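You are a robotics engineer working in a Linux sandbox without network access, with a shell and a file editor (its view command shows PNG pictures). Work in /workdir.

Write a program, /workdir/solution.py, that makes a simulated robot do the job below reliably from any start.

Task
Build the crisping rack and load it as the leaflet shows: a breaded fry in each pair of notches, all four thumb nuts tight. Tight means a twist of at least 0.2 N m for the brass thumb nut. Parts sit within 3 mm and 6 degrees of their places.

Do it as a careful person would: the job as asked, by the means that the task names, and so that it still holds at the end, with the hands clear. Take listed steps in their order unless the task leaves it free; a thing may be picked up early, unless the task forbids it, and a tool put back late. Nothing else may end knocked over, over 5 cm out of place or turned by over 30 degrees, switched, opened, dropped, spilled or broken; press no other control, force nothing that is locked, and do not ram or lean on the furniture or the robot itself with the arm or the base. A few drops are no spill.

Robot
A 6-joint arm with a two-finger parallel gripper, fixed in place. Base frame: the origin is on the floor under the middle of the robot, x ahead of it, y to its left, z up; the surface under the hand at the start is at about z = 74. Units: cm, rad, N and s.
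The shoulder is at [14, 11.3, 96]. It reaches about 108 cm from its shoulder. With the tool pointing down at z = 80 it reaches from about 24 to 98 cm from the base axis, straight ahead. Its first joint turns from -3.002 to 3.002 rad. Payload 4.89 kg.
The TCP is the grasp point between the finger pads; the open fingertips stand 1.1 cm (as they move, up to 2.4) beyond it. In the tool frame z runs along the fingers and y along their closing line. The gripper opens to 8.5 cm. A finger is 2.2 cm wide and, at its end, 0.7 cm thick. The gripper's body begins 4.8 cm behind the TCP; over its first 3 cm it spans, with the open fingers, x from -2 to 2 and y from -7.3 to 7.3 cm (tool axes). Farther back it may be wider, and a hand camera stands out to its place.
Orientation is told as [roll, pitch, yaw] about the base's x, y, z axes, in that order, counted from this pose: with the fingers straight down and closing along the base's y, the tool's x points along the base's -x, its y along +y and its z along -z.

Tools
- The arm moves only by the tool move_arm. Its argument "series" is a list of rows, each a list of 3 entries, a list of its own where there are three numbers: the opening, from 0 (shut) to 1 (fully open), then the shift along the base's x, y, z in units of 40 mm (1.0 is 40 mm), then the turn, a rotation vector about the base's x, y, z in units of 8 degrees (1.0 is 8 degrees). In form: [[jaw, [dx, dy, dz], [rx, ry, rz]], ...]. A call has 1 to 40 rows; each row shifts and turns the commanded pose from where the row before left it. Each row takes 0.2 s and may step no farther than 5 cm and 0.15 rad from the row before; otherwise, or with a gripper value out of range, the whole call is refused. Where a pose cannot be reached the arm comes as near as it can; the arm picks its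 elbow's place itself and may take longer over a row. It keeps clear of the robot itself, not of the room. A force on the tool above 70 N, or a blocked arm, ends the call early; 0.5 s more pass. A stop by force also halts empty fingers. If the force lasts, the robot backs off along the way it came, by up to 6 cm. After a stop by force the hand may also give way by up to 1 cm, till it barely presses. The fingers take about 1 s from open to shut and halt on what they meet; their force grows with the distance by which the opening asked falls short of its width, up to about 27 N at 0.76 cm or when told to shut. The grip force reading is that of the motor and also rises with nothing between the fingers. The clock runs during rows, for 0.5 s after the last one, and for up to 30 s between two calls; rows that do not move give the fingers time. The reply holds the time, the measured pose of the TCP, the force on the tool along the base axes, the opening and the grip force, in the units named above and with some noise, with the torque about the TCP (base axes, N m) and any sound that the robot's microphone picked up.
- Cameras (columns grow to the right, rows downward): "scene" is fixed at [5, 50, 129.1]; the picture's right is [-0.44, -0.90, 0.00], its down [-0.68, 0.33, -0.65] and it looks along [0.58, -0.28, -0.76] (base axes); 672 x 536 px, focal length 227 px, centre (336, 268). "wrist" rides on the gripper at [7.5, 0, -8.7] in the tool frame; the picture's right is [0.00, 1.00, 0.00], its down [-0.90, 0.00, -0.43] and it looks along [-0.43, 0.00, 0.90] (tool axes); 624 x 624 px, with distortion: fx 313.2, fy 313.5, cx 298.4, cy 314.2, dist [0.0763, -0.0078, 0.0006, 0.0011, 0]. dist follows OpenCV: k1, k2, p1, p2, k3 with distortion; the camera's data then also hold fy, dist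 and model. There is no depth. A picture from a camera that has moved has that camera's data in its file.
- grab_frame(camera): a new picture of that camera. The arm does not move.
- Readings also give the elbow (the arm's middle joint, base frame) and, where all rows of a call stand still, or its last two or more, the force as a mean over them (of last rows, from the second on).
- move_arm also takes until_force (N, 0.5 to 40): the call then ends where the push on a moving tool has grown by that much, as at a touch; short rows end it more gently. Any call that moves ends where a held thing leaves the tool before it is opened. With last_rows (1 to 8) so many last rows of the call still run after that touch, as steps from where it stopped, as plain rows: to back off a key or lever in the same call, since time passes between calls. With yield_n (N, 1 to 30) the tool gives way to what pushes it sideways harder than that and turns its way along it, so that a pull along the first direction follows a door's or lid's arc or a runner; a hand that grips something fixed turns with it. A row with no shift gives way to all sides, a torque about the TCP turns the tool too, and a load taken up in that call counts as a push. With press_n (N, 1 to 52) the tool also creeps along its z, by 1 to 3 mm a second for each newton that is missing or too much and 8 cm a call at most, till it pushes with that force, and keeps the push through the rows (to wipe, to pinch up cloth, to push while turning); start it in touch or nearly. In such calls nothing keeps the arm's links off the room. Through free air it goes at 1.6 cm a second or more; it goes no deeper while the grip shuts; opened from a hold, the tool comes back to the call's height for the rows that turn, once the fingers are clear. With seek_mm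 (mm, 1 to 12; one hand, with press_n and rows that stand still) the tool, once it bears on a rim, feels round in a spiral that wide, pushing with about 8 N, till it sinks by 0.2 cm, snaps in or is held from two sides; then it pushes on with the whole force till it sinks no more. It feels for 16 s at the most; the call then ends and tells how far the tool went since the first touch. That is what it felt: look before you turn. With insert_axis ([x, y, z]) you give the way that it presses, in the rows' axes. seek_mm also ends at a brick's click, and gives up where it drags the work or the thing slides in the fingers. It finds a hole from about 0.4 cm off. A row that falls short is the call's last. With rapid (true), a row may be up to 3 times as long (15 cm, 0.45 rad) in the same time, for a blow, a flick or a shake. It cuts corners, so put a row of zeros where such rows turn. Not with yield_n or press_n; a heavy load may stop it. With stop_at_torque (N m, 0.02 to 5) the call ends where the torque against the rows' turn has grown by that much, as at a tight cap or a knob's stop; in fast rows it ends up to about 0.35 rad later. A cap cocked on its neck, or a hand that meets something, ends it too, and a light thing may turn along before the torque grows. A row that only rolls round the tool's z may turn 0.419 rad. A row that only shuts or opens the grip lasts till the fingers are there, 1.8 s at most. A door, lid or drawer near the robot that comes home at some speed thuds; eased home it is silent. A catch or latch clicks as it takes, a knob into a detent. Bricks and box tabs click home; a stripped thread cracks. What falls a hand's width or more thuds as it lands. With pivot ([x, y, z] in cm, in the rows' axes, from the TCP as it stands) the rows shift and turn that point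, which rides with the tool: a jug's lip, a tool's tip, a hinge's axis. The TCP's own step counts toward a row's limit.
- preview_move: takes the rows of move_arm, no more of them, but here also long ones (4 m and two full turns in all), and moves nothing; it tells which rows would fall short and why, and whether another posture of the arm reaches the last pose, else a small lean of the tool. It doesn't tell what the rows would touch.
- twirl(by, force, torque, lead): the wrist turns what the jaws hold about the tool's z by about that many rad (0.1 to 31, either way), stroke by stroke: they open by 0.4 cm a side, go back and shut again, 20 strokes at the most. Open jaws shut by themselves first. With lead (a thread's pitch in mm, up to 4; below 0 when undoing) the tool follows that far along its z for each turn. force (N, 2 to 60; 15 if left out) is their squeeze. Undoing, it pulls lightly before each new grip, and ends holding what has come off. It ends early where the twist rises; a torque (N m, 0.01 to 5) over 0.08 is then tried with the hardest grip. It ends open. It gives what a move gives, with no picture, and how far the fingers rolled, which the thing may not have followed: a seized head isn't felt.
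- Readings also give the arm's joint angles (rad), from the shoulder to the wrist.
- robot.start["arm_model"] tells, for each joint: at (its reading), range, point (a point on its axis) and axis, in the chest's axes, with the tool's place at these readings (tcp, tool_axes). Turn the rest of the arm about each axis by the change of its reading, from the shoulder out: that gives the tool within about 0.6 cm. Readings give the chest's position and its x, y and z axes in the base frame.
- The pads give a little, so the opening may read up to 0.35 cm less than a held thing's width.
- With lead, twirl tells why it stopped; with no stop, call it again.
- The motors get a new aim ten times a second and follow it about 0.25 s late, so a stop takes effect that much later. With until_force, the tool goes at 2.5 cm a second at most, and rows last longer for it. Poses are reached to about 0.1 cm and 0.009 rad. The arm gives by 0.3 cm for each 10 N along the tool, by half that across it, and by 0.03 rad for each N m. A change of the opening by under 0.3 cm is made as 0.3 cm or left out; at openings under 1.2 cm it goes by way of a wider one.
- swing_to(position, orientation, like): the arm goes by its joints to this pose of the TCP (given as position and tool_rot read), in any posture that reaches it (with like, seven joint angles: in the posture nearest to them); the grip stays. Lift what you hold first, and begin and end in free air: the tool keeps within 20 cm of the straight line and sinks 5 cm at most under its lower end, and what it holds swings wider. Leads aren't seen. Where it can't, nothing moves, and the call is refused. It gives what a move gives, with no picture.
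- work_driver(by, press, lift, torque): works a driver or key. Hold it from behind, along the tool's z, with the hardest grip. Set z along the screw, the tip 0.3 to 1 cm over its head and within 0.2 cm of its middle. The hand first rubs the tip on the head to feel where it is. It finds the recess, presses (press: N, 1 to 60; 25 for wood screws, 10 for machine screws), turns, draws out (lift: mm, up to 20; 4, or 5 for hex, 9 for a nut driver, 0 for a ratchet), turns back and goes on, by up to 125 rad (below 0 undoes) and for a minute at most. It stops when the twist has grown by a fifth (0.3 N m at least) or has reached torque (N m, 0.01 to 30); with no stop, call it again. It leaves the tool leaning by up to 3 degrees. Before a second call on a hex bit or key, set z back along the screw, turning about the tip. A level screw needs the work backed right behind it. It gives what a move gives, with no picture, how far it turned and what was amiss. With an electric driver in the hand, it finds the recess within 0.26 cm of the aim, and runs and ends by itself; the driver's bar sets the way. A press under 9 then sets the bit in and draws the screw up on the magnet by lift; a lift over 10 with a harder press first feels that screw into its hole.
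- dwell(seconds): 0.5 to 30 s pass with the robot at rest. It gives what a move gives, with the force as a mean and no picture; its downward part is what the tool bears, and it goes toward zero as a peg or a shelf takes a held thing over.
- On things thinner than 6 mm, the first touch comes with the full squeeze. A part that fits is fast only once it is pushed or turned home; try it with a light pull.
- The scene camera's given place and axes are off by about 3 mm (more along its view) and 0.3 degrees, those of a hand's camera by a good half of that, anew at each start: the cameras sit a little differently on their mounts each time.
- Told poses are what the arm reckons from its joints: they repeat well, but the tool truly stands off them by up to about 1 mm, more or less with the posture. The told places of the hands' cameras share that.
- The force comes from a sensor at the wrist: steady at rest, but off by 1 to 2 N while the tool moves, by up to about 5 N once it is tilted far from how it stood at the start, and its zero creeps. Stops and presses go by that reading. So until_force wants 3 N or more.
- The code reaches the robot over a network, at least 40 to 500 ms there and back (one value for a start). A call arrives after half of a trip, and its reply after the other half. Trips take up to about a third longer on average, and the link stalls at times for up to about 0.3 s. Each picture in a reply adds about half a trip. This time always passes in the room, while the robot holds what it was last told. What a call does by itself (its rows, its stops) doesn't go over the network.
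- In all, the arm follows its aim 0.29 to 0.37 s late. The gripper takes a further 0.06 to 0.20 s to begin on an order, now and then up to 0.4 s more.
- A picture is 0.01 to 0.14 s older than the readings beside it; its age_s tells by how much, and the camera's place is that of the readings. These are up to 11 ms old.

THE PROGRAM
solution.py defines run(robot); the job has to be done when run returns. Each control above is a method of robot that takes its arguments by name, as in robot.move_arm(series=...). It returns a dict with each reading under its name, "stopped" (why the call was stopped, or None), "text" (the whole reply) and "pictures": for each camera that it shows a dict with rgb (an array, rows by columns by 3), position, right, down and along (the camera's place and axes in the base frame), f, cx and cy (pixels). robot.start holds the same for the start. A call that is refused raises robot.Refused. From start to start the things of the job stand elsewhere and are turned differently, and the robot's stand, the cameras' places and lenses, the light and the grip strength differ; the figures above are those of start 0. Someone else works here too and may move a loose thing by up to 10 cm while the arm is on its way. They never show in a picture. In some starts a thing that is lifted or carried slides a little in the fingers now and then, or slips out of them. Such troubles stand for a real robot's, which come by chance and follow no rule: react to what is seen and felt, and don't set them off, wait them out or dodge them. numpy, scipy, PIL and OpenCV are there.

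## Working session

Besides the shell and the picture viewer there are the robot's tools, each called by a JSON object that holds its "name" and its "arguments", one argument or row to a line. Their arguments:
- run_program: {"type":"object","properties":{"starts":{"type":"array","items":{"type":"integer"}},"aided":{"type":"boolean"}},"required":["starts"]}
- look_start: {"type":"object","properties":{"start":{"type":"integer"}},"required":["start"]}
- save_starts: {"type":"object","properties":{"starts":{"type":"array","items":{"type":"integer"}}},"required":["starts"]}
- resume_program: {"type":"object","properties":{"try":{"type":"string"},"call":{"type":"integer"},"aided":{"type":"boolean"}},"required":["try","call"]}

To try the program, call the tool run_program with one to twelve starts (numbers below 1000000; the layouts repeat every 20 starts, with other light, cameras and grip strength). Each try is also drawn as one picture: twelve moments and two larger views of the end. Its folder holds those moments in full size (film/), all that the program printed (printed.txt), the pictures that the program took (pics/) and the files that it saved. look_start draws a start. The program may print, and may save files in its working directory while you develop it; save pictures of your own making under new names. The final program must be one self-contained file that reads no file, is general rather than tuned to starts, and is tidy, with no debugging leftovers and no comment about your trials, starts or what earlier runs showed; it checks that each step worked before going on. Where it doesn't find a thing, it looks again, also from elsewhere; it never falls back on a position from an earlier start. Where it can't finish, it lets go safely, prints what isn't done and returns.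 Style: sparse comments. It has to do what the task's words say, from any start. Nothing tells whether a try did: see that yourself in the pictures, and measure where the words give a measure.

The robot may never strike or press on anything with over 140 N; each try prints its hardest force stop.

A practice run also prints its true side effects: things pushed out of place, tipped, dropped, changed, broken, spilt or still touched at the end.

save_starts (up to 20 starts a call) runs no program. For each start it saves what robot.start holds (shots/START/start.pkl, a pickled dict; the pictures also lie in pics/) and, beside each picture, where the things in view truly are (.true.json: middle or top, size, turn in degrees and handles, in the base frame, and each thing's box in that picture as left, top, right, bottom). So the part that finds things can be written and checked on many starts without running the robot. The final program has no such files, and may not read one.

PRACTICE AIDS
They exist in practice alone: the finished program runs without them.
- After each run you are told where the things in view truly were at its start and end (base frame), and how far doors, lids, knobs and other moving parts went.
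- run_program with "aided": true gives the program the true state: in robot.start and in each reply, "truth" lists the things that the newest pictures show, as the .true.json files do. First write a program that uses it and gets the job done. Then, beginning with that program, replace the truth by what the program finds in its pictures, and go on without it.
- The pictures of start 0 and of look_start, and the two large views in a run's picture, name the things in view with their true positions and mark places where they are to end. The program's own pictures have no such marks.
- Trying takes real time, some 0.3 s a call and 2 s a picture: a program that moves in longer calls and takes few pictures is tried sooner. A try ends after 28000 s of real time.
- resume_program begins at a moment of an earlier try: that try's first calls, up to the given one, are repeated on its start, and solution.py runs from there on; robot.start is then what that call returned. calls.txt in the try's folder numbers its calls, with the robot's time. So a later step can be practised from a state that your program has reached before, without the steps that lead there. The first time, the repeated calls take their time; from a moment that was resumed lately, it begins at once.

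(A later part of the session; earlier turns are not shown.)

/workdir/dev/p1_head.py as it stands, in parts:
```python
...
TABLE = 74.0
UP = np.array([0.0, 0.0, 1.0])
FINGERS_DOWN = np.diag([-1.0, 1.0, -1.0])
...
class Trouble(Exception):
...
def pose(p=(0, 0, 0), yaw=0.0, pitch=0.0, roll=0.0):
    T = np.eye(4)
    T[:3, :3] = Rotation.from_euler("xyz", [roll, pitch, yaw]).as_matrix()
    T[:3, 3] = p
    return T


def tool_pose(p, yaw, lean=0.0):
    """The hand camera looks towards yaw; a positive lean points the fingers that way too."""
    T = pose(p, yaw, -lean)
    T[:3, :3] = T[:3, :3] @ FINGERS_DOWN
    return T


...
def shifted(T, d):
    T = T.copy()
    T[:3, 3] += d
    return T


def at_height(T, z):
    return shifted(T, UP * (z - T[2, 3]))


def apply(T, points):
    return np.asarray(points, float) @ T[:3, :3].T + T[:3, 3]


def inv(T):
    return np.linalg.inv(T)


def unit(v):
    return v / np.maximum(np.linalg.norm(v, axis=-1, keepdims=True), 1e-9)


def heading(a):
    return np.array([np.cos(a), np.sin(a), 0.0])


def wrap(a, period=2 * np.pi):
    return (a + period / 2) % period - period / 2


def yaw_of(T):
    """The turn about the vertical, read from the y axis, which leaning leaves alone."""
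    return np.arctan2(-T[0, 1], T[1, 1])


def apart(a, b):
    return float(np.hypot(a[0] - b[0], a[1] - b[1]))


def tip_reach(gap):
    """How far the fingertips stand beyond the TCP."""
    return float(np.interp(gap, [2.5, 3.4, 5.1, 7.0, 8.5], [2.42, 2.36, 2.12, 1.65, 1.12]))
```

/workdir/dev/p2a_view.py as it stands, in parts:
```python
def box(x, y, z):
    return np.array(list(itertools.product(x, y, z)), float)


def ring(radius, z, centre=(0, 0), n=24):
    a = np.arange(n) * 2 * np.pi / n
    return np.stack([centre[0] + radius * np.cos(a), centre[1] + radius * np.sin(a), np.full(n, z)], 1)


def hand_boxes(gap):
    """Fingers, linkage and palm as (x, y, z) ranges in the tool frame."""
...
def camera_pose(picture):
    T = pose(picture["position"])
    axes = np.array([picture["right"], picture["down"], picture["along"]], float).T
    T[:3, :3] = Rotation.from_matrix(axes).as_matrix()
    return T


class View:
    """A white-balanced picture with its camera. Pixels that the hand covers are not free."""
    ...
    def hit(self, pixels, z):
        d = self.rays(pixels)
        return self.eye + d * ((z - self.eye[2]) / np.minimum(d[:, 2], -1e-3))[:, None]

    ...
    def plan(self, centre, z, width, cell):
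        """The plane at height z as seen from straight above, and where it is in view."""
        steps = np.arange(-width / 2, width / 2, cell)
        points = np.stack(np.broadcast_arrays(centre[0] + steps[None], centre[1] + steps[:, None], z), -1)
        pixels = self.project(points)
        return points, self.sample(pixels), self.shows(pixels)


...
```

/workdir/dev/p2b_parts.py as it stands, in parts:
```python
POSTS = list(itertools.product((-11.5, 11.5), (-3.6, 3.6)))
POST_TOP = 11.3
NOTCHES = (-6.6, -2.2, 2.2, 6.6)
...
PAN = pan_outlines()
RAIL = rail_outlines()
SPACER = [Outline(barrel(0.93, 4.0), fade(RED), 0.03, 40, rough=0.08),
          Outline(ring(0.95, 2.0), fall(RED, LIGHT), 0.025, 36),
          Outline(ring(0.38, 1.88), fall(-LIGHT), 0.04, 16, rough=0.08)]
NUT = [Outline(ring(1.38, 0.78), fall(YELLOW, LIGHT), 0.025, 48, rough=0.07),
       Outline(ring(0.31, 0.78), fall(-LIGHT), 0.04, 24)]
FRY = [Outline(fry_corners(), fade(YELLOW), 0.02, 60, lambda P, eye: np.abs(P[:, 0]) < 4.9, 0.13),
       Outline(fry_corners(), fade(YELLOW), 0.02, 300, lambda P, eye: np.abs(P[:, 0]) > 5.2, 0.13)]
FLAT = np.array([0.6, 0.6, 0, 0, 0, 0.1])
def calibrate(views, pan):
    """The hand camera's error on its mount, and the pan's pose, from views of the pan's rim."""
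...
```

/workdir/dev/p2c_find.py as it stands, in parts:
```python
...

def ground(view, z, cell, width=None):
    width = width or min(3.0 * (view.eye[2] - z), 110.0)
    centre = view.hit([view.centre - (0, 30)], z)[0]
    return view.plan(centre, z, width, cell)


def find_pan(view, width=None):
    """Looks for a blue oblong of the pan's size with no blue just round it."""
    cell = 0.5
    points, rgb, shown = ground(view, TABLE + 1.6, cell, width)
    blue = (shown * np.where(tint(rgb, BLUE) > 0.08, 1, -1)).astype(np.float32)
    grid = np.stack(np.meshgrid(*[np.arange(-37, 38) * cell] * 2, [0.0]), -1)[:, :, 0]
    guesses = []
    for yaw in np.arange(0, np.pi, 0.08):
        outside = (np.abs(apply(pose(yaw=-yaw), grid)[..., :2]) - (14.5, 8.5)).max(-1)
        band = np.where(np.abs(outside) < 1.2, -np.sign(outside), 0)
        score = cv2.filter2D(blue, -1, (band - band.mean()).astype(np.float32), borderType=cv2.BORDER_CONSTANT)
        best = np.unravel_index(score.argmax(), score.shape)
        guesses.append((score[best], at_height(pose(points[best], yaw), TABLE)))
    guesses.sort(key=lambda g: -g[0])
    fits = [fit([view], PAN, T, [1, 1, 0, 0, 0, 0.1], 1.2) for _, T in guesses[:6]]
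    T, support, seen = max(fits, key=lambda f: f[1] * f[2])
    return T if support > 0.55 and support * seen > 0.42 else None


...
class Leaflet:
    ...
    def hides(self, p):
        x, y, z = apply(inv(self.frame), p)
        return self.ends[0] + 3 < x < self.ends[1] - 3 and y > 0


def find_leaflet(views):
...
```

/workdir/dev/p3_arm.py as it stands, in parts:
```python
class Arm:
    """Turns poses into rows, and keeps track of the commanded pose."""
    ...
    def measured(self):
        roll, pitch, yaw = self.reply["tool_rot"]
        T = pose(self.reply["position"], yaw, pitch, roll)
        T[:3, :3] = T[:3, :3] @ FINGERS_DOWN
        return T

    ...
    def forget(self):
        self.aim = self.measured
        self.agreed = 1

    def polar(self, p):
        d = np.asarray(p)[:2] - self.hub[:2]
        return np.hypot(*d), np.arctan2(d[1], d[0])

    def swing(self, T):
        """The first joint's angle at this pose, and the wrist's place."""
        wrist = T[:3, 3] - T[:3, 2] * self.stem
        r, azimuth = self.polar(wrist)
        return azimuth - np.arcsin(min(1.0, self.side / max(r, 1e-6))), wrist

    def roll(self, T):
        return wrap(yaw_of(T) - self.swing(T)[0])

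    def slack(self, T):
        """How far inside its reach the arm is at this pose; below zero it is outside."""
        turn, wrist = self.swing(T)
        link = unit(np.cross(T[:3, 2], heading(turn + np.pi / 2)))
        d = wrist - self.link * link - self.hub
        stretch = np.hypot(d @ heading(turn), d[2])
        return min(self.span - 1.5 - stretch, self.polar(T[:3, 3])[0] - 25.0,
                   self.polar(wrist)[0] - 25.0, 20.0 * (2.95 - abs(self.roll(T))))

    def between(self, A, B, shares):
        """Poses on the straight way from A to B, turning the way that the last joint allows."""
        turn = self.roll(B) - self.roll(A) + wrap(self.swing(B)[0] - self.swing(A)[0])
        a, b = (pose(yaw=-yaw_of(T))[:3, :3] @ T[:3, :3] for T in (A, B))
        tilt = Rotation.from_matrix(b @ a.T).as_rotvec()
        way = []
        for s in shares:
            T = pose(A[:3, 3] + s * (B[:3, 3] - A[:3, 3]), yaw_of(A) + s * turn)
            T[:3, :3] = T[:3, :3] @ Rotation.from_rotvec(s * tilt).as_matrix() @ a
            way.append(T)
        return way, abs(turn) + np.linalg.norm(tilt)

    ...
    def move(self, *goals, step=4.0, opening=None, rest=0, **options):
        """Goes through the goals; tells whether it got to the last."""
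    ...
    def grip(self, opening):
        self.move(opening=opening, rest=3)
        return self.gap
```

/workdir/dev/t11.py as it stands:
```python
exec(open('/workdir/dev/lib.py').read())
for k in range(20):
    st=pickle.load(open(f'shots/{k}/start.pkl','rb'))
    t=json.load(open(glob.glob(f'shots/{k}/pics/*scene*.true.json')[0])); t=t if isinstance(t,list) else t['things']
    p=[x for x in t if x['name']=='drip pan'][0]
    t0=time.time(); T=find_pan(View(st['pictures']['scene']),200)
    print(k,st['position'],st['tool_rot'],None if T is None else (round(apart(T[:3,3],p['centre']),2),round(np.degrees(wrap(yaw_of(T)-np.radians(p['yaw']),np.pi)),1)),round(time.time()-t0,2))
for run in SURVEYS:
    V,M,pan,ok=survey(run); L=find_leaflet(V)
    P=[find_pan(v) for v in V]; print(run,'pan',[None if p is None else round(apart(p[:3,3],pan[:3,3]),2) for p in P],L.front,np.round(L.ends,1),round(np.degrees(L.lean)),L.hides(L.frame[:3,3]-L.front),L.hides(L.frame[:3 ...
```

View /workdir/dev/a.jpg

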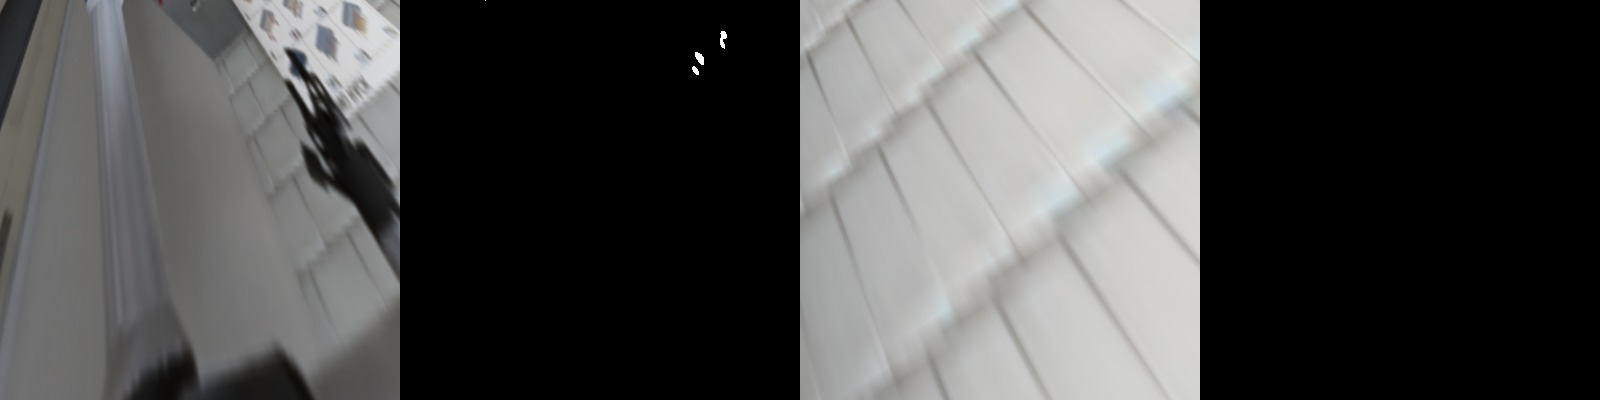

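```bash
cd /workdir; python3 - <<'E'
s=open('dev/p2c_find.py').read()
a=s.index("def ground"); b=s.index("def find_pan")
s=s[:a]+'''def ground(view, z, cell):
    """A plan of what lies below the hand camera; for the scene camera, of all that the arm reaches."""
    if view.tool is None:
        return view.plan((20, 0), z, 190, cell)
    return view.plan(view.hit([view.centre - (0, 30)], z)[0], z, min(3.0 * (view.eye[2] - z), 110.0), cell)


'''+s[b:]
s=s.replace("def find_pan(view, width=None):","def find_pan(view):").replace("cell, width)\n    blue","cell)\n    blue")
open('dev/p2c_find.py','w').write(s)
E
sed -i 's/,200)/)/' dev/t11.py; python3 dev/t11.py | head -20 | grep -c None
cat > dev/p4_job.py <<'E'


class Kind:
    """A sort of part: its half sizes, width at the grip, opening to ask for, and fingertips' height over its foot."""

    def __init__(self, name, outlines, finder, half, width, squeeze, toe, floor=TABLE):
        self.name, self.outlines, self.finder, self.half = name, outlines, finder, np.array(half)
        self.width, self.squeeze, self.toe, self.floor = width, squeeze, toe, floor
        self.round = half[0] == half[1]
        if self.round:
            self.skin = np.concatenate([ring(half[0], z, n=12) for z in np.linspace(-half[2], half[2], 5)])
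        else:
            self.skin = box(np.linspace(-half[0], half[0], int(3 * half[0])), (-width / 2, width / 2), (-half[2], half[2]))


RAILS = Kind("rail", RAIL, find_rails, (12.55, 1.05, 0.9), 1.4, 0.0, 0.3)
FRIES = Kind("fry", FRY, find_fries, (5.5, 0.9, 0.9), 1.8, 1.62, 0.35, TABLE + 0.4)
SPACERS = Kind("spacer", SPACER, find_spacers, (0.95, 0.95, 2.0), 1.9, 0.0, 1.4)
NUTS = Kind("thumb nut", NUT, find_nuts, (1.4, 1.4, 0.78), 2.8, 0.0, 0.35)

# The leaflet's steps, each with its places in the pan's frame.
STEPS = [("lower rails", RAILS, [pose((0, v, 3.1)) for v in (-3.6, 3.6)]),
         ("lower fries", FRIES, [pose((u, 0, 3.9), np.pi / 2) for u in NOTCHES]),
         ("spacers", SPACERS, [pose((u, v, 6.0)) for u, v in POSTS]),
         ("upper rails", RAILS, [pose((0, v, 8.9)) for v in (-3.6, 3.6)]),
         ("thumb nuts", NUTS, [pose((u, v, 10.58)) for u, v in POSTS]),
         ("upper fries", FRIES, [pose((u, 0, 9.7), np.pi / 2) for u in NOTCHES])]
CRUISE = TABLE + POST_TOP + 1.2
PAN_SKIN = np.concatenate([box(np.linspace(-14.5, 14.5, 40), (-8.5, 8.5), [1.85]),
                           box((-14.5, 14.5), np.linspace(-8.5, 8.5, 24), [1.85])]
                          + [ring(0.3, z, post, 4) for post in POSTS for z in np.linspace(2, POST_TOP, 14)])
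UPPER_HAND = [((-4, 4), (-4, 4), (-20, -7.3)), ((-2, 2), (-7.3, 7.3), (-11, -7.8)), ((0, 10), (-3, 3), (-13, -7.3))]


class Thing:
    def __init__(self, kind, T):
        self.kind, self.T, self.sightings = kind, T, 1

    @property
    def place(self):
        return self.T[:3, 3]


def box_distance(points, boxes):
    low, high = np.array(boxes, float).transpose(2, 0, 1)
    outside = np.maximum(low - points[:, None], points[:, None] - high)
    distance = np.linalg.norm(outside.clip(0), axis=2) + outside.max(2).clip(None, 0)
    return distance.min(initial=20.0)


def grasp_pose(kind, T, yaw, lean):
    foot = T[2, 3] - kind.half[2]
    z = foot + kind.toe + tip_reach(0) * np.cos(lean) + 1.1 * abs(np.sin(lean))
    behind = np.tan(lean) * (z - T[2, 3] - kind.toe / 2)
    return tool_pose(at_height(T, z)[:3, 3] - behind * heading(yaw), yaw, lean)


class Job:
    def __init__(self, robot):
        self.robot = robot
        self.arm = Arm(robot)
        self.camera = inv(self.arm.measured) @ camera_pose(robot.start["pictures"]["wrist"])
        self.mount = np.eye(4)
        self.pan = self.leaflet = None
        self.loose, self.built = [], []
        self.kind = self.held = None

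    # Seeing

    def look(self):
        picture = self.robot.grab_frame(camera="wrist")["pictures"]["wrist"]
        return View(picture, camera_pose(picture) @ inv(self.camera), self.arm.gap, self.mount)

    def look_from(self, azimuth, radius, z, turn=0.0):
        spot = at_height(pose(self.arm.hub + radius * heading(azimuth)), z)[:3, 3]
        self.travel(self.within_reach(tool_pose(spot, azimuth + turn)))
        return self.look()

    def spot_pan(self):
        """A view of the pan from above it, and the pan's pose in that view."""
        guess = find_pan(View(self.robot.grab_frame(camera="scene")["pictures"]["scene"]))
        spots = [self.arm.polar(T[:3, 3]) for T in (guess, self.pan, self.arm.aim) if T is not None]
        spots += [(55.0, spots[0][1] + turn) for turn in (0.45, -0.45, 0.9, -0.9)]
        for radius, azimuth in spots:
            view = self.look_from(azimuth, radius, TABLE + 34)
            found = find_pan(view)
            if found is not None:
                if self.pan is not None and abs(wrap(yaw_of(found) - yaw_of(self.pan))) > np.pi / 2:
                    found = found @ pose(yaw=np.pi)
                self.pan = found
                return view
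        raise Trouble("the pan isn't to be seen")

    def survey(self):
        for _ in range(3):
            views = [self.spot_pan()]
            r, a = self.arm.polar(self.pan[:3, 3])
            views += [self.look_from(a, r, TABLE + z, turn) for z, turn in ((29, 1.57), (30, 2.6), (29, -1.9), (19, 0))]
            views += [self.look_from(a + side, r + out, TABLE + 34)
                      for side, out in ((-0.4, 10), (-0.4, -10), (0.42, -12), (0.42, 10))]
            self.mount, self.pan, agreed = calibrate(views, self.pan)
            if agreed > 0.8:
                break
        else:
            raise Trouble("the views of the pan don't agree")
        self.leaflet = find_leaflet(views)
        for view in views:
            self.take_stock(view)

    def behind_rack(self, view, p):
        way = apply(inv(self.pan), p + np.linspace(0, 1, 40)[:, None] * (view.eye - p))
        top = max([slot[2, 3] + 1 for _, slot in self.built], default=2.0)
        return bool((np.abs(way) < (14, 8, top)).all(1).any())

    def take_stock(self, view):
        """Notes the loose parts in this view; gives those that it saw."""
        seen = []
        for kind in (RAILS, FRIES, SPACERS, NUTS):
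            for T, _ in kind.finder(view, kind.floor):
                if self.behind_rack(view, T[:3, 3]) or (self.leaflet and self.leaflet.hides(T[:3, 3])):
                    continue
                thing = next((t for t in self.loose if t.kind is kind and apart(t.place, T[:3, 3]) < 1.6), None)
                if thing is None:
                    thing = Thing(kind, T)
                    self.loose.append(thing)
                elif thing not in seen:
                    thing.T, thing.sightings = T, thing.sightings + 1
                seen.append(thing)
        return seen

    def search(self, kind):
        """Looks the table over, round the hand first, till a part of this kind turns up."""
        r, a = self.arm.polar(self.pan[:3, 3])
        here, towards = self.arm.polar(self.arm.aim[:3, 3])
        spots = [(towards, here + 3, TABLE + 26, 0.0), (towards, here, TABLE + 30, 2.4)]
        spots += [(a + side, r + out, TABLE + 33, turn) for turn in (0.0, 1.5, -1.5)
                  for side, out in ((0.42, 10), (0.42, -18), (0, -22), (-0.4, -18), (-0.4, 12), (0, 0))]
        for spot in spots:
            if any(thing.kind is kind for thing in self.take_stock(self.look_from(*spot))):
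                return
        raise Trouble(f"no loose {kind.name} is to be seen")

    def follow_pan(self, view):
        """The pan's pose as this view has it, or None if it isn't about where it was."""
        T, support, seen = fit([view], PAN, self.pan, [0.3, 0.3, 0.15, 0, 0, 0.02], 0.6)
        if support < 0.5 or support * seen < 0.15:
            return None
        self.pan = at_height(T, TABLE)
        return T

    def see_held(self, view, spread):
        """Measures the held part anew; tells whether it is still in the fingers."""
        guess = view.tool @ self.held
        T, support, _ = fit([view], self.kind.outlines, guess, spread, 0.25)
        if support < 0.6:
            slides = itertools.product((0, -0.35, 0.35, -0.7, 0.7), (0, -0.4), (0, -0.1, 0.1))
            T, support, _ = max((fit([view], self.kind.outlines, guess @ pose((x, 0, z), pitch=pitch), spread, 0.25)
                                 for x, z, pitch in slides), key=lambda f: f[1])
        if support > 0.45:
            self.held = inv(view.tool) @ T
        return support > 0.45

    # Moving

    def obstacles(self, without=None):
        points = [apply(self.pan, PAN_SKIN)] + [apply(self.pan @ slot, kind.skin) for kind, slot in self.built]
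        points += [apply(t.T, t.kind.skin) for t in self.loose if t is not without]
        return np.concatenate(points + ([self.leaflet.points] if self.leaflet else []))

    def clearance(self, T, gap, points):
        near = apply(inv(T), points)
        near = near[(np.abs(near[:, :2]) < 16).all(1)]
        return box_distance(near, hand_boxes(gap) + UPPER_HAND)

    def room(self, T):
        """How far the arm, the hand and its load stay from the leaflet."""
        if self.leaflet is None:
            return 20.0
        points = self.leaflet.points
        room = min(self.clearance(T, self.arm.opening, points),
                   np.linalg.norm(points - self.arm.joints(T)[:, None], axis=2).min() - 6.0)
        if self.kind:
            room = min(room, box_distance(apply(inv(T @ self.held), points), [np.outer(self.kind.half, (-1, 1))]))
        return room

    def within_reach(self, T, slack=0.4):
        for _ in range(60):
            radius, azimuth = self.arm.polar(T[:3, 3])
            if self.arm.slack(T) >= slack or 42 < radius < 45:
                break
            T = shifted(T, heading(azimuth) * np.sign(43 - radius))
        return T

    def raised(self, T):
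        """This pose, lifted till the hand and its load pass over the posts."""
        corners = [box(*ranges) for ranges in hand_boxes(self.arm.opening) + UPPER_HAND]
        if self.kind:
            corners.append(apply(self.held, self.kind.skin))
        return shifted(T, UP * max(0.0, CRUISE - apply(T, np.concatenate(corners))[:, 2].min()))

    def rise(self):
        start = self.arm.aim
        top = self.raised(start)
        if top[2, 3] - start[2, 3] > 0.4:
            way = [top] if self.arm.slack(top) > 0 else [shifted(start, 4 * UP), self.within_reach(top)]
            return self.arm.move(*way, step=2.0)
        return True

    def travel(self, goal, opening=None):
        if not self.rise() and self.arm.dropped:
            return False
        start, ways = self.arm.aim, []
        front = self.leaflet.front if self.leaflet else np.zeros(3)
        for a, b in sorted(itertools.product((0, 6, 12, 20), repeat=2), key=sum):
            way = [shifted(start, a * front)] * (a > 0) + [shifted(goal, b * front)] * (b > 0) + [goal]
            poses = [T for A, B in zip([start] + way, way) for T in self.arm.between(A, B, np.linspace(0.1, 1, 10))[0]]
            ways.append((min(min(self.room(T) for T in poses), 2.5 + 10 * min(map(self.arm.slack, poses))), way))
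            if ways[-1][0] > min(2.5, self.room(start), self.room(goal)) - 0.1:
                break
        return self.arm.move(*max(ways, key=lambda w: w[0])[1], step=3.5, opening=opening, rest=1)

    def lower(self, goal, force):
        """Goes to the goal by feel; tells how far short of it the hand was stopped."""
        for _ in range(3):
            before = np.array(self.arm.reply["ft_force"])
            if self.arm.move(goal, step=0.5, until_force=force):
                return 0.0
            if self.arm.dropped or np.linalg.norm(self.arm.reply["ft_force"] - before) > 0.4 * force:
                break
        return self.arm.measured[2, 3] - goal[2, 3]

    # Handling

    def set_poses(self, kind, held, slot, points):
        """Tool poses that put a part held this way in its place, the best first, each with its cost."""
        turns = np.arange(4) * np.pi / 2 if kind.round else (0, np.pi)
        options = []
        for turn in turns:
            T = self.pan @ slot @ pose(yaw=turn) @ inv(held)
            clear = self.clearance(T, kind.width + 1.0, points)
            if self.arm.slack(T) > 0 and self.arm.slack(at_height(T, CRUISE + 4.5)) > 0 and clear > 0.1:
                sideways = kind.round and abs(np.cos(turn)) > 0.5
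                options.append((0.3 * abs(self.arm.roll(T)) + sideways, turn))
        return sorted(options)

    def grasp_for(self, thing, slot):
        """The cost, pose and opening of the best grasp that also serves at this place, or None."""
        kind = thing.kind
        points = self.obstacles(thing)
        yaws = np.arange(24) * np.pi / 12 if kind.round else yaw_of(thing.T) + np.array([0, np.pi])
        options = []
        for size in (0.0, 0.15, 0.3, 0.45, 0.6):
            for lean in {size, -size}:
                for yaw in yaws:
                    T = grasp_pose(kind, thing.T, yaw, lean)
                    if min(self.arm.slack(T), self.arm.slack(shifted(T, 4.5 * UP))) < 0.2:
                        continue
                    places = self.set_poses(kind, inv(T) @ pose(thing.place, yaw), slot, points)
                    for gap in (kind.width + 1.5, kind.width + 0.8) if places else ():
                        clear = min(self.clearance(T, gap, points), self.room(T))
                        if clear > 0.1:
                            cost = 8 * size + 0.4 * abs(self.arm.roll(T)) + places[0][0] + 3 * max(0, 1.2 - clear) - 1.8 * gap
                            options.append((cost, T, gap))
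            if options:
                return min(options, key=lambda o: o[0])
        return None

    def choose(self, kind, slots):
        options = []
        for thing in self.loose:
            for slot in slots if thing.kind is kind else ():
                grasp = self.grasp_for(thing, slot)
                if grasp:
                    options.append((grasp[0] + 0.03 * apart(thing.place, self.pan[:3, 3]) + (thing.sightings < 2), thing, slot))
                    break
        return min(options, key=lambda o: o[0])[1:] if options else (None, None)

    def let_go(self):
        self.arm.grip(self.kind.width + 1.0)
        self.kind = self.held = None

    def pick(self, thing, slot):
        kind = thing.kind
        for _ in range(3):
            grasp = self.grasp_for(thing, slot)
            if grasp is None:
                return False
            self.travel(self.within_reach(self.raised(grasp[1])), grasp[2])
            before = thing.place
            view = self.look()
            if thing not in self.take_stock(view):
                T, support, seen = fit([view], kind.outlines, thing.T, FLAT, 0.5)
                if support < 0.62 or seen < 0.4:
                    self.loose.remove(thing)
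                    return False
                thing.T = T
            grasp = self.grasp_for(thing, slot)
            if grasp and apart(before, thing.place) < 0.7:
                break
        else:
            return False
        _, T, gap = grasp
        over = shifted(T, UP * (2 * kind.half[2] - kind.toe + 1.0))
        if abs(wrap(yaw_of(T) - yaw_of(self.arm.aim))) > 0.1 or np.abs(T[:3, 2] - self.arm.aim[:3, 2]).max() > 0.05:
            self.travel(self.within_reach(self.raised(T)), gap)
        if not self.arm.move(over, step=2.0, opening=gap) or self.lower(T, 4.0) > 0.25:
            return False
        width = self.arm.grip(kind.squeeze)
        self.loose.remove(thing)
        self.kind, view = kind, self.look()
        self.held = inv(view.tool) @ pose(thing.place, yaw_of(view.tool))
        self.held[1, 3] = 0.0
        if not (-0.4 < width - kind.width < 0.25 and self.see_held(view, [0.3, 0.2, 0, 0, 0, 0 if kind.round else 0.01])):
            self.let_go()
            return False
        return True

    def line_up(self, slot, turn):
        """Hovers over the place and measures the pan and the held part there; gives the tool's pose at the seat."""
        kind = self.kind
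        for _ in range(4):
            seat = self.pan @ slot @ pose(yaw=turn) @ inv(self.held)
            if not self.travel(self.raised(seat)) and self.arm.dropped:
                return None
            view = self.look()
            if not self.see_held(view, [0.3, 0.1, 0.1 if kind.round else 0.3, 0.005, 0.05, 0 if kind.round else 0.01]):
                return None
            pan = self.follow_pan(view)
            if pan is None:
                self.spot_pan()
                continue
            seat = pan @ slot @ pose(yaw=turn) @ inv(self.held)
            if apart(seat[:3, 3], view.tool[:3, 3]) < 1.0:
                return seat
        return None

    def thread_on(self, slot, seat, seek):
        """Lowers a rail, spacer or nut over the tips of the posts, down to its seat or to the thread."""
        drop = POST_TOP + self.kind.half[2] - slot[2, 3]
        self.arm.move(shifted(seat, UP * (drop + 0.5)), step=1.0, rest=1)
        goal = shifted(seat, UP * (0.3 if self.kind is NUTS else -0.15))
        short = self.lower(goal, 8.0)
        if seek and short > drop - 0.75:
            self.arm.move(rest=4, press_n=6.0, seek_mm=3.0)
            self.arm.forget()
            if self.arm.measured[2, 3] < seat[2, 3] + drop - 0.4:
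                short = self.lower(at_height(self.arm.aim, goal[2, 3]), 8.0)
        if 0.5 < short < drop - 0.6:
            short = self.lower(at_height(self.arm.aim, goal[2, 3]), 14.0)
        return short < 0.6

    def tighten(self):
        turned = 0.0
        for _ in range(4):
            self.arm.reply = self.robot.twirl(by=25.0, force=15.0, torque=0.3, lead=1.0)
            self.arm.forget()
            self.arm.opening = self.arm.gap
            if "rose" in (self.arm.reply["stopped"] or ""):
                return True
        return False

    def place(self, slot):
        kind = self.kind
        options = self.set_poses(kind, self.held, slot, self.obstacles())
        for attempt in range(4 if options else 0):
            seat = self.line_up(slot, options[0][1])
            if seat is None:
                return False
            if kind is FRIES:
                self.arm.move(shifted(seat, 1.8 * UP), step=2.0)
                done = self.lower(seat, 4.0) < 0.25
            else:
                done = self.thread_on(slot, seat, attempt > 0)
            if self.arm.dropped:
                return False
            if done:
                done = kind is not NUTS or self.tighten()
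                self.let_go()
                return done
        return False

    def seated(self, view, kind, slot):
        """The part's pose if this view shows it at or near this place, and how far off it is."""
        pan = self.follow_pan(view)
        goal = (self.pan if pan is None else pan) @ slot
        spread = [0.1, 0.1, 0.5, 0, 0, 0] if kind.round else [0.4, 0.2, 0.3 * (kind is RAILS), 0, 0.03, 0.03]
        T, support, seen = fit([view], kind.outlines, goal, spread, 0.5)
        if support < 0.45:
            return None, np.inf
        return T, float(np.linalg.norm(T[:3, 3] - goal[:3, 3]))

    def put_down(self):
        raise Trouble("put down")

    def fill(self, kind, slots):
        """Puts one part in one of these places, and gives that place."""
        for _ in range(10):
            thing, slot = self.choose(kind, slots)
            if thing is None:
                self.search(kind)
            elif self.pick(thing, slot):
                if self.place(slot):
                    self.rise()
                    T, off = self.seated(self.look(), kind, slot)
                    if off < 0.25:
                        return slot
                    if T is not None:
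                        self.loose.append(Thing(kind, T))
                elif self.arm.dropped or self.arm.gap < kind.width - 0.5:
                    self.kind = self.held = None
                    self.search(kind)
                elif self.kind:
                    self.put_down()
        raise Trouble(f"a {kind.name} would not go into its place")

    def build(self):
        self.survey()
        for name, kind, slots in STEPS:
            slots = list(slots)
            while slots:
                slot = self.fill(kind, slots)
                self.built.append((kind, slot))
                slots = [s for s in slots if s is not slot]
            print("done:", name)


def run(robot):
    job = Job(robot)
    try:
        job.build()
    except (Trouble, robot.Refused) as trouble:
        print("stopped:", trouble)
E
python3 - <<'E'
s=open('/workdir/dev/p3_arm.py').read()
a=s.index("    def slack(self, T):"); b=s.index("    def between")
s=s[:a]+'''    def joints(self, T):
        """Where the two middle joints of the wrist and the forearm's end are at this pose."""
        turn, wrist = self.swing(T)
        across = heading(turn + np.pi / 2)
        knuckle = wrist - self.link * unit(np.cross(T[:3, 2], across))
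        return np.array([wrist, knuckle, knuckle - self.side * across])

    def slack(self, T):
        """How far inside its reach the arm is at this pose; below zero it is outside."""
        wrist, _, forearm = self.joints(T)
        return min(self.span - 1.5 - np.linalg.norm(forearm - self.hub), self.polar(T[:3, 3])[0] - 25.0,
                   self.polar(wrist)[0] - 25.0, 20.0 * (2.95 - abs(self.roll(T))))

'''+s[b:]
open('/workdir/dev/p3_arm.py','w').write(s)
E
cat > dev/p9_dev.py <<'E'


import time as _time, json as _json, traceback as _tb
_out = open('log.txt', 'w')
_depth = [0]
def _fmt(x):
    if isinstance(x, np.ndarray) and x.shape == (4, 4):
        e = Rotation.from_matrix(x[:3, :3] @ (FINGERS_DOWN if x[2, 2] < 0 else np.eye(3))).as_euler('xyz')
        return '<%.2f %.2f %.2f|%.3f %.3f %.3f>' % (*x[:3, 3], *e)
    if isinstance(x, Thing): return '%s%s' % (x.kind.name, _fmt(x.T))
    if isinstance(x, Kind): return x.name
    if isinstance(x, View): return 'view'
    if isinstance(x, (float, np.floating)): return '%.2f' % x
    if isinstance(x, (list, tuple)): return '(' + ' '.join(_fmt(y) for y in x[:6]) + ')'
    if isinstance(x, np.ndarray): return np.array2string(x, precision=2, suppress_small=True)[:70]
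    return str(x)[:60]
def _log(*a):
    _out.write(' ' * _depth[0] + ' '.join(str(x) for x in a) + '\n'); _out.flush()
def _wrap(cls, name, extra=None, enter=False):
    if not hasattr(cls, name): return
    f = getattr(cls, name)
    def g(self, *a, **k):
        if enter: _log('>', name, *map(_fmt, a))
        _depth[0] += enter
        try: r = f(self, *a, **k)
        finally: _depth[0] -= enter
        _log('<' if enter else '=', name, *([] if enter else map(_fmt, a)), *([k] if k else []), '->', _fmt(r), extra(self) if extra else '')
        return r
    setattr(cls, name, g)
class _Robot:
    def __init__(self, robot): self.r = robot; self.n = 0; self.start = robot.start; self.Refused = robot.Refused; self.pic = 0
    def __getattr__(self, name):
        def call(**k):
            self.n += 1
            r = getattr(self.r, name)(**k)
            if name == 'grab_frame': _log('#%d' % self.n, 'picture', k['camera'])
            elif 'position' in r:
                o = {a: b for a, b in k.items() if a != 'series'}
                notes = [l for l in r['text'].split('\n') if not l.startswith(('time', 'position', 'tool_rot', 'ft_force', 'torque', 'finger_gap', 'grip_force', 'joint', 'elbow', 'chest', 'mean'))]
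                _log('#%d' % self.n, name, len(k.get('series', [])), o or '', 't', r['time'], r['position'], r['tool_rot'], 'F', r['ft_force'], 'gap', r['finger_gap'], r['grip_force'], ' | '.join(notes)[:330])
            return r
        return call
_fit = fit
_last = [None]
def fit(*a):
    r = _fit(*a); _last[0] = r
    return r
_sup = lambda j: 'sup %.2f seen %.2f' % _last[0][1:]
for _n in ('fill', 'pick', 'place', 'survey', 'search', 'spot_pan', 'thread_on', 'put_down', 'line_up', 'tighten', 'inspect', 'recover', 'stand_up', 'look_over'): _wrap(Job, _n, enter=True)
_wrap(Job, 'see_held', lambda j: _sup(j) + ' held ' + _fmt(j.held))
_wrap(Job, 'follow_pan', _sup); _wrap(Job, 'seated', _sup); _wrap(Job, 'lower'); _wrap(Job, 'choose')
_take = Job.take_stock
def _t(self, *a, **k):
    r = _take(self, *a, **k); _log('stock', len(r), 'of', ''.join(sorted(t.kind.name[0] for t in self.loose))); return r
Job.take_stock = _t
_survey = Job.survey
def _s(self):
    _survey(self); _log('mount', _fmt(self.mount), 'pan', _fmt(self.pan), 'leaflet', self.leaflet and _fmt(self.leaflet.frame))
    import pickle; pickle.dump((self.mount, self.pan, self.camera), open('cal.pkl', 'wb'))
    for t in self.loose: _log('  ', _fmt(t), t.sightings)
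Job.survey = _s
_run = run
def run(robot):
    t = _time.time()
    try: _run(_Robot(robot))
    except Exception: _log(_tb.format_exc()); print(_tb.format_exc()[-600:])
    _log('real', _time.time() - t)
E
cat > dev/mk.sh <<'E'
cd /workdir; cat dev/p1_head.py dev/p2a_view.py dev/p2b_parts.py dev/p2c_find.py dev/p3_arm.py dev/p4*.py > solution.py
[ "$1" = final ] || cat dev/p9_dev.py >> solution.py
python3 -m pyflakes solution.py 2>/dev/null; python3 -c "import ast;ast.parse(open('solution.py').read())"; wc -l solution.py
E
sh dev/mk.sh
```

```text
0
1141 solution.py
```

{"name": "run_program", "arguments": {
  "starts": [4]
}}

```text
start 4: the program ran to its end; ended at 1458 s after 342 calls; force stops 0; side effects: none; picture: runs/009_start4/film.png
truly, at the start (base frame, cm): drip pan middle [47.8, 27.6, 79.6], turned -41.0 degrees; notched rail middle [16.2, 41.8, 74.9], turned -48.0 degrees; rack spacer middle [8.9, 40.0, 76.0], turned -132.0 degrees; notched rail middle [31.1, 64.9, 74.9], turned 84.0 degrees; rack spacer middle [34.7, 51.3, 76.0], turned -30.0 degrees; notched rail middle [21.8, 45.7, 74.9], turned -53.0 degrees; rack spacer middle [13.2, 37.8, 76.0], turned -76.0 degrees; notched rail middle [25.9, 51.3, 74.9], turned -46.0 degrees; rack spacer middle [27.7, 29.6, 76.0], turned 171.0 degrees; breaded fry middle [58.1, -2.6, 75.3], turned -38.0 degrees; breaded fry middle [62.1, -5.9, 75.3], turned -42.0 degrees; breaded fry middle [66.1, -9.2, 75.3], turned -39.0 degrees; breaded fry middle [70.1, -12.5, 75.3], turned -43.0 degrees; breaded fry middle [66.6, 7.8, 75.3], turned -41.0 degrees; breaded fry middle [70.6, 4.4, 75.3], turned -37.0 degrees; breaded fry middle [74.6, 1.1, 75.3], turned -42.0 degrees
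truly, at the end (base frame, cm): drip pan middle [47.7, 27.5, 79.6], turned -41.0 degrees; notched rail middle [45.2, 24.8, 82.9], turned 139.0 degrees; rack spacer middle [41.4, 37.7, 80.0], turned 170.0 degrees; notched rail middle [45.3, 24.8, 77.1], turned -41.0 degrees; rack spacer middle [54.0, 17.2, 80.0], turned -20.0 degrees; notched rail middle [50.1, 30.3, 77.1], turned 139.0 degrees; rack spacer middle [36.6, 32.3, 80.0], turned -107.0 degrees; notched rail middle [50.1, 30.2, 82.9], turned 139.0 degrees; rack spacer middle [58.7, 22.6, 80.0], turned -170.0 degrees; breaded fry middle [42.7, 31.7, 77.9], turned -41.0 degrees; breaded fry middle [62.1, -5.9, 75.3], turned -42.0 degrees; breaded fry middle [66.1, -9.2, 75.3], turned -39.0 degrees; breaded fry middle [70.1, -12.5, 75.3], turned -43.0 degrees; breaded fry middle [52.5, 23.1, 77.9], turned -41.0 degrees; breaded fry middle [49.3, 26.0, 77.9], turned -41.0 degrees; breaded fry middle [45.9, 28.8, 77.9], turned -41.0 degrees
done: lower rails
done: lower fries
done: spacers
done: upper rails
stopped: no loose thumb nut is to be seen
```

```bash
cd /workdir; wc -l dev/p*.py; ls runs/009_start4; cut -c1-230 runs/009_start4/log.txt | sed -n 1,125p
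```

```text
   81 dev/p1_head.py
  210 dev/p2a_view.py
   72 dev/p2b_parts.py
  153 dev/p2c_find.py
  126 dev/p3_arm.py
  432 dev/p4_job.py
   67 dev/p9_dev.py
 1141 total
cal.pkl
calls.txt
film
film.png
log.txt
pics
printed.txt
solution.py
> survey
 > spot_pan
  #1 picture scene
  #2 move_arm 7  t 3.5 [47.17, 27.77, 107.99] [0.003, -0.002, 0.594] F [0.2, -0.1, 0.0] gap 8.52 0.2 
  #3 picture wrist
 < spot_pan -> view 
 #4 move_arm 15  t 8.4 [47.74, 27.49, 102.98] [0.0, 0.002, 2.149] F [-0.6, 0.3, 0.8] gap 8.52 0.0 
 #5 picture wrist
 #6 move_arm 11  t 12.4 [47.65, 27.5, 103.99] [0.0, 0.003, -3.101] F [-0.3, -0.2, -0.1] gap 8.52 0.1 
 #7 picture wrist
 #8 move_arm 37  t 21.6 [47.68, 27.44, 102.96] [-0.005, 0.004, -1.32] F [-0.1, 0.1, 0.5] gap 8.52 0.0 
 #9 picture wrist
 #10 move_arm 17  t 26.7 [47.75, 27.49, 92.86] [-0.003, 0.007, 0.585] F [-0.1, 0.1, 0.5] gap 8.52 0.0 
 #11 picture wrist
 #12 move_arm 11  t 30.8 [64.92, 10.83, 107.87] [0.0, 0.0, 0.181] F [-0.3, 0.3, 0.6] gap 8.52 0.0 
 #13 picture wrist
 #14 move_arm 8  t 34.1 [45.23, 7.27, 107.89] [0.0, -0.002, 0.181] F [-0.3, 0.1, 0.5] gap 8.52 0.0 
 #15 picture wrist
 #16 move_arm 12  t 38.3 [26.41, 32.03, 107.91] [-0.004, -0.004, 0.996] F [0.0, -0.1, 0.5] gap 8.52 0.1 
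 #17 picture wrist
 #18 move_arm 9  t 41.9 [38.28, 50.52, 107.94] [-0.002, 0.003, 1.002] F [-0.3, -0.5, 0.9] gap 8.52 0.0 
 #19 picture wrist
 stock 7 of ffssttt
 stock 6 of ffrssttt
 stock 7 of ffrrsstttt
 stock 4 of ffrrsstttt
 stock 1 of ffrrsstttt
 stock 9 of ffffffffrrsstttt
 stock 10 of ffffffffrrsstttt
 stock 11 of ffffffffrrrrsssstttt
 stock 4 of ffffffffrrrrsssstttt
< survey -> None 
mount <0.06 0.07 0.32|0.003 0.002 -0.003> pan <47.72 27.55 74.00|0.000 0.000 2.422> leaflet <60.02 42.60 74.00|0.000 0.000 -0.838>
   fry<70.74 4.48 75.30|0.000 0.000 0.902> 3
   fry<66.71 7.81 75.30|0.000 0.000 0.846> 3
   spacer<27.72 29.62 76.00|0.000 0.000 0.000> 6
   spacer<34.64 51.35 76.00|0.000 0.000 0.000> 5
   thumb nut<41.82 4.74 74.78|0.000 0.000 0.000> 6
   thumb nut<32.92 18.08 74.78|0.000 0.000 0.000> 6
   thumb nut<56.17 40.08 74.78|0.000 0.000 0.000> 8
   rail<21.80 45.76 74.90|0.000 0.000 2.211> 3
   rail<25.87 51.34 74.90|0.000 0.000 2.333> 3
   thumb nut<15.16 33.01 74.78|0.000 0.000 0.000> 2
   fry<70.02 -12.52 75.30|0.000 0.000 0.847> 1
   fry<66.17 -9.22 75.30|0.000 0.000 0.875> 2
   fry<62.13 -5.89 75.30|0.000 0.000 0.832> 2
   fry<58.13 -2.59 75.30|0.000 0.000 0.905> 2
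   fry<78.68 -2.28 75.30|0.000 0.000 0.884> 1
   fry<74.75 1.15 75.30|0.000 0.000 0.818> 2
   rail<16.16 41.81 74.90|0.000 0.000 2.312> 1
   rail<31.09 64.83 74.90|0.000 0.000 1.472> 1
   spacer<13.23 37.80 76.00|0.000 0.000 0.000> 1
   spacer<8.85 40.01 76.00|0.000 0.000 0.000> 1
> fill rail (<0.00 -3.60 3.10|0.000 0.000 0.000> <0.00 3.60 3.10|0.000 0.000 0.000>)
 = choose rail (<0.00 -3.60 3.10|0.000 0.000 0.000> <0.00 3.60 3.10|0.000 0.000 0.000>) -> (rail<21.80 45.76 74.90|0.000 0.000 2.211> <0.00 -3.60 3.10|0.000 0.000 0.000>) 
 > pick rail<21.80 45.76 74.90|0.000 0.000 2.211> <0.00 -3.60 3.10|0.000 0.000 0.000>
  #20 move_arm 12  t 53.1 [21.82, 45.83, 87.52] [0.004, 0.002, 2.21] F [0.1, 0.3, 0.7] gap 2.95 0.0 
  #21 picture wrist
  stock 5 of ffffffffrrrrsssstttt
  #22 move_arm 6  t 56.4 [21.82, 45.79, 79.1] [0.004, 0.002, 2.21] F [-0.4, -0.3, 0.6] gap 2.95 0.1 
  #23 move_arm 5 {'until_force': 4.0} t 58.5 [21.83, 45.84, 76.67] [0.004, 0.002, 2.21] F [-0.3, 0.0, 0.2] gap 2.95 0.0 
  = lower <21.81 45.76 76.72|0.000 0.000 2.211> 4.00 -> 0.00 
  #24 move_arm 3  t 60.6 [21.82, 45.83, 76.67] [0.004, 0.002, 2.21] F [-0.7, -0.4, 0.4] gap 1.4 24.8 
  #25 picture wrist
  = see_held view (0.30 0.20 0 0 0 0.01) -> True sup 0.74 seen 0.48 held <0.01 0.04 1.77|0.004 -0.000 -0.003>
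 < pick -> True 
 > place <0.00 -3.60 3.10|0.000 0.000 0.000>
  > line_up <0.00 -3.60 3.10|0.000 0.000 0.000> 3.14
   #26 move_arm 8  t 64.0 [21.85, 45.86, 89.08] [0.0, 0.0, 2.208] F [-0.5, -0.2, -1.5] gap 1.4 24.7 
   #27 move_arm 25  t 70.2 [50.12, 30.35, 89.09] [0.003, -0.002, -0.721] F [-0.5, 0.3, -1.1] gap 1.4 24.9 
   #28 picture wrist
   = see_held view (0.30 0.10 0.30 0.01 0.05 0.01) -> True sup 0.64 seen 0.48 held <-0.02 0.04 1.82|0.004 -0.012 -0.000>
   = follow_pan view -> <47.81 27.56 74.00|0.000 0.000 2.422> sup 0.93 seen 0.57
  < line_up -> <50.15 30.23 78.92|0.004 0.012 -0.720> 
  > thread_on <0.00 -3.60 3.10|0.000 0.000 0.000> <50.15 30.23 78.92|0.004 0.012 -0.720> False
   #29 move_arm 2  t 72.3 [50.17, 30.33, 88.46] [0.003, 0.01, -0.721] F [-0.1, -0.2, -0.3] gap 1.4 25.0 
   #30 move_arm 20 {'until_force': 8.0} t 77.5 [50.2, 30.31, 78.87] [0.003, 0.003, -0.721] F [-1.8, -0.6, 5.2] gap 1.4 24.4 
   = lower <50.15 30.23 78.77|0.004 0.012 -0.720> 8.00 -> 0.00 
  < thread_on -> True 
  #31 move_arm 3  t 80.2 [50.2, 30.31, 78.87] [0.003, 0.003, -0.721] F [-0.3, 0.0, 0.7] gap 2.35 0.1 
 < place -> True 
 #32 move_arm 7  t 82.7 [50.15, 30.35, 88.77] [0.002, 0.012, -0.721] F [-0.2, -0.1, 0.1] gap 2.35 0.0 
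 #33 picture wrist
 = follow_pan view -> <47.76 27.58 73.99|0.000 0.000 2.422> sup 0.93 seen 0.61
 = seated view rail <0.00 -3.60 3.10|0.000 0.000 0.000> -> (<50.16 30.37 77.06|-0.000 0.000 2.422> 0.10) sup 0.84 seen 1.00
< fill -> <0.00 -3.60 3.10|0.000 0.000 0.000> 
> fill rail (<0.00 3.60 3.10|0.000 0.000 0.000>)
 = choose rail (<0.00 3.60 3.10|0.000 0.000 0.000>) -> (rail<31.09 64.83 74.90|0.000 0.000 1.472> <0.00 3.60 3.10|0.000 0.000 0.000>) 
 > pick rail<31.09 64.83 74.90|0.000 0.000 1.472> <0.00 3.60 3.10|0.000 0.000 0.000>
  #34 move_arm 20  t 88.5 [31.14, 64.86, 88.77] [0.001, -0.001, 1.471] F [-0.3, 0.2, 0.4] gap 2.83 0.0 
  #35 picture wrist
  stock 2 of ffffffffrrrsssstttt
  #36 move_arm 7  t 91.9 [31.12, 65.03, 79.11] [0.001, -0.001, 1.471] F [-0.6, 0.1, 1.2] gap 2.83 0.1 
  #37 move_arm 5 {'until_force': 4.0} t 94.0 [31.14, 64.96, 76.61] [0.001, -0.001, 1.471] F [-0.1, 0.0, 0.8] gap 2.83 0.0 
  = lower <31.08 64.95 76.72|0.000 0.000 1.472> 4.00 -> 0.00 
  #38 move_arm 3  t 96.1 [31.14, 64.96, 76.57] [0.001, -0.001, 1.471] F [-0.2, 0.1, 0.8] gap 1.4 24.8 
  #39 picture wrist
  = see_held view (0.30 0.20 0 0 0 0.01) -> True sup 0.33 seen 0.46 held <0.44 0.04 2.07|0.003 0.004 0.000>
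 < pick -> True 
 > place <0.00 3.60 3.10|0.000 0.000 0.000>
  > line_up <0.00 3.60 3.10|0.000 0.000 0.000> 3.14
   #40 move_arm 8  t 100.0 [31.11, 64.96, 89.41] [0.001, -0.001, 1.471] F [-0.2, -0.1, -1.3] gap 1.4 24.9 
   #41 move_arm 20  t 105.1 [45.73, 24.56, 89.4] [0.0, -0.002, -0.719] F [-0.6, 0.3, -0.8] gap 1.4 25.2 
   #42 picture wrist
   = see_held view (0.30 0.10 0.30 0.01 0.05 0.01) -> True sup 0.67 seen 0.45 held <0.45 0.04 2.04|0.003 0.011 0.000>
   = follow_pan view -> <47.82 27.50 74.02|0.000 0.000 2.422> sup 0.94 seen 0.56
  < line_up -> <45.74 24.48 79.17|0.003 -0.011 -0.720> 
  > thread_on <0.00 3.60 3.10|0.000 0.000 0.000> <45.74 24.48 79.17|0.003 -0.011 -0.720> False
   #43 move_arm 2  t 107.3 [45.77, 24.48, 88.65] [0.002, -0.011, -0.719] F [-0.4, 0.5, -0.3] gap 1.4 24.9 
   #44 move_arm 20 {'until_force': 8.0} t 109.1 [45.85, 24.48, 87.87] [0.002, -0.01, -0.717] F [0.0, 0.1, 0.9] gap 1.4 25.0 stopped in row 4: the force on the tool changed by as much as was asked; the commanded pose now lies on th
   #45 move_arm 18 {'until_force': 8.0} t 110.6 [45.83, 24.47, 87.87] [0.002, -0.012, -0.717] F [-0.3, -0.2, 1.9] gap 1.4 24.4 stopped in row 3: the force on the tool changed by as much as was asked; the commanded pose now lies on
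   #46 move_arm 18 {'until_force': 8.0} t 112.0 [45.84, 24.46, 87.87] [0.002, -0.012, -0.717] F [0.0, -0.4, 1.7] gap 1.4 24.0 stopped in row 3: the force on the tool changed by as much as was asked; the commanded pose now lies on 
   = lower <45.74 24.48 79.02|0.003 -0.011 -0.720> 8.00 -> 8.85 
  < thread_on -> False 
  > line_up <0.00 3.60 3.10|0.000 0.000 0.000> 3.14
   #47 move_arm 1  t 113.3 [45.78, 24.45, 89.4] [0.001, -0.01, -0.719] F [-0.6, 0.1, -0.8] gap 1.4 24.4 
   #48 move_arm 2  t 114.9 [45.79, 24.45, 89.41] [0.001, -0.01, -0.719] F [-0.4, 0.2, -0.9] gap 1.4 24.4 
   #49 picture wrist
   = see_held view (0.30 0.10 0.30 0.01 0.05 0.01) -> True sup 0.65 seen 0.45 held <0.44 0.04 2.05|0.003 0.018 -0.000>
   = follow_pan view -> <47.84 27.51 74.01|0.000 0.000 2.422> sup 0.94 seen 0.56
  < line_up -> <45.75 24.50 79.18|0.003 -0.018 -0.720> 
  > thread_on <0.00 3.60 3.10|0.000 0.000 0.000> <45.75 24.50 79.18|0.003 -0.018 -0.720> True
   #50 move_arm 2  t 117.0 [45.79, 24.52, 88.78] [0.002, -0.019, -0.719] F [-0.4, 0.3, -0.5] gap 1.4 24.8 
   #51 move_arm 20 {'until_force': 8.0} t 118.9 [45.84, 24.53, 87.83] [0.002, -0.017, -0.717] F [-0.3, 0.2, 1.4] gap 1.4 24.3 stopped in row 5: the force on the tool changed by as much as was asked; the commanded pose now lies on 
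   #52 move_arm 18 {'until_force': 8.0} t 120.4 [45.83, 24.53, 87.83] [0.002, -0.017, -0.719] F [-0.2, 0.0, 1.4] gap 1.4 24.5 stopped in row 3: the force on the tool changed by as much as was asked; the commanded pose now lies on 
```

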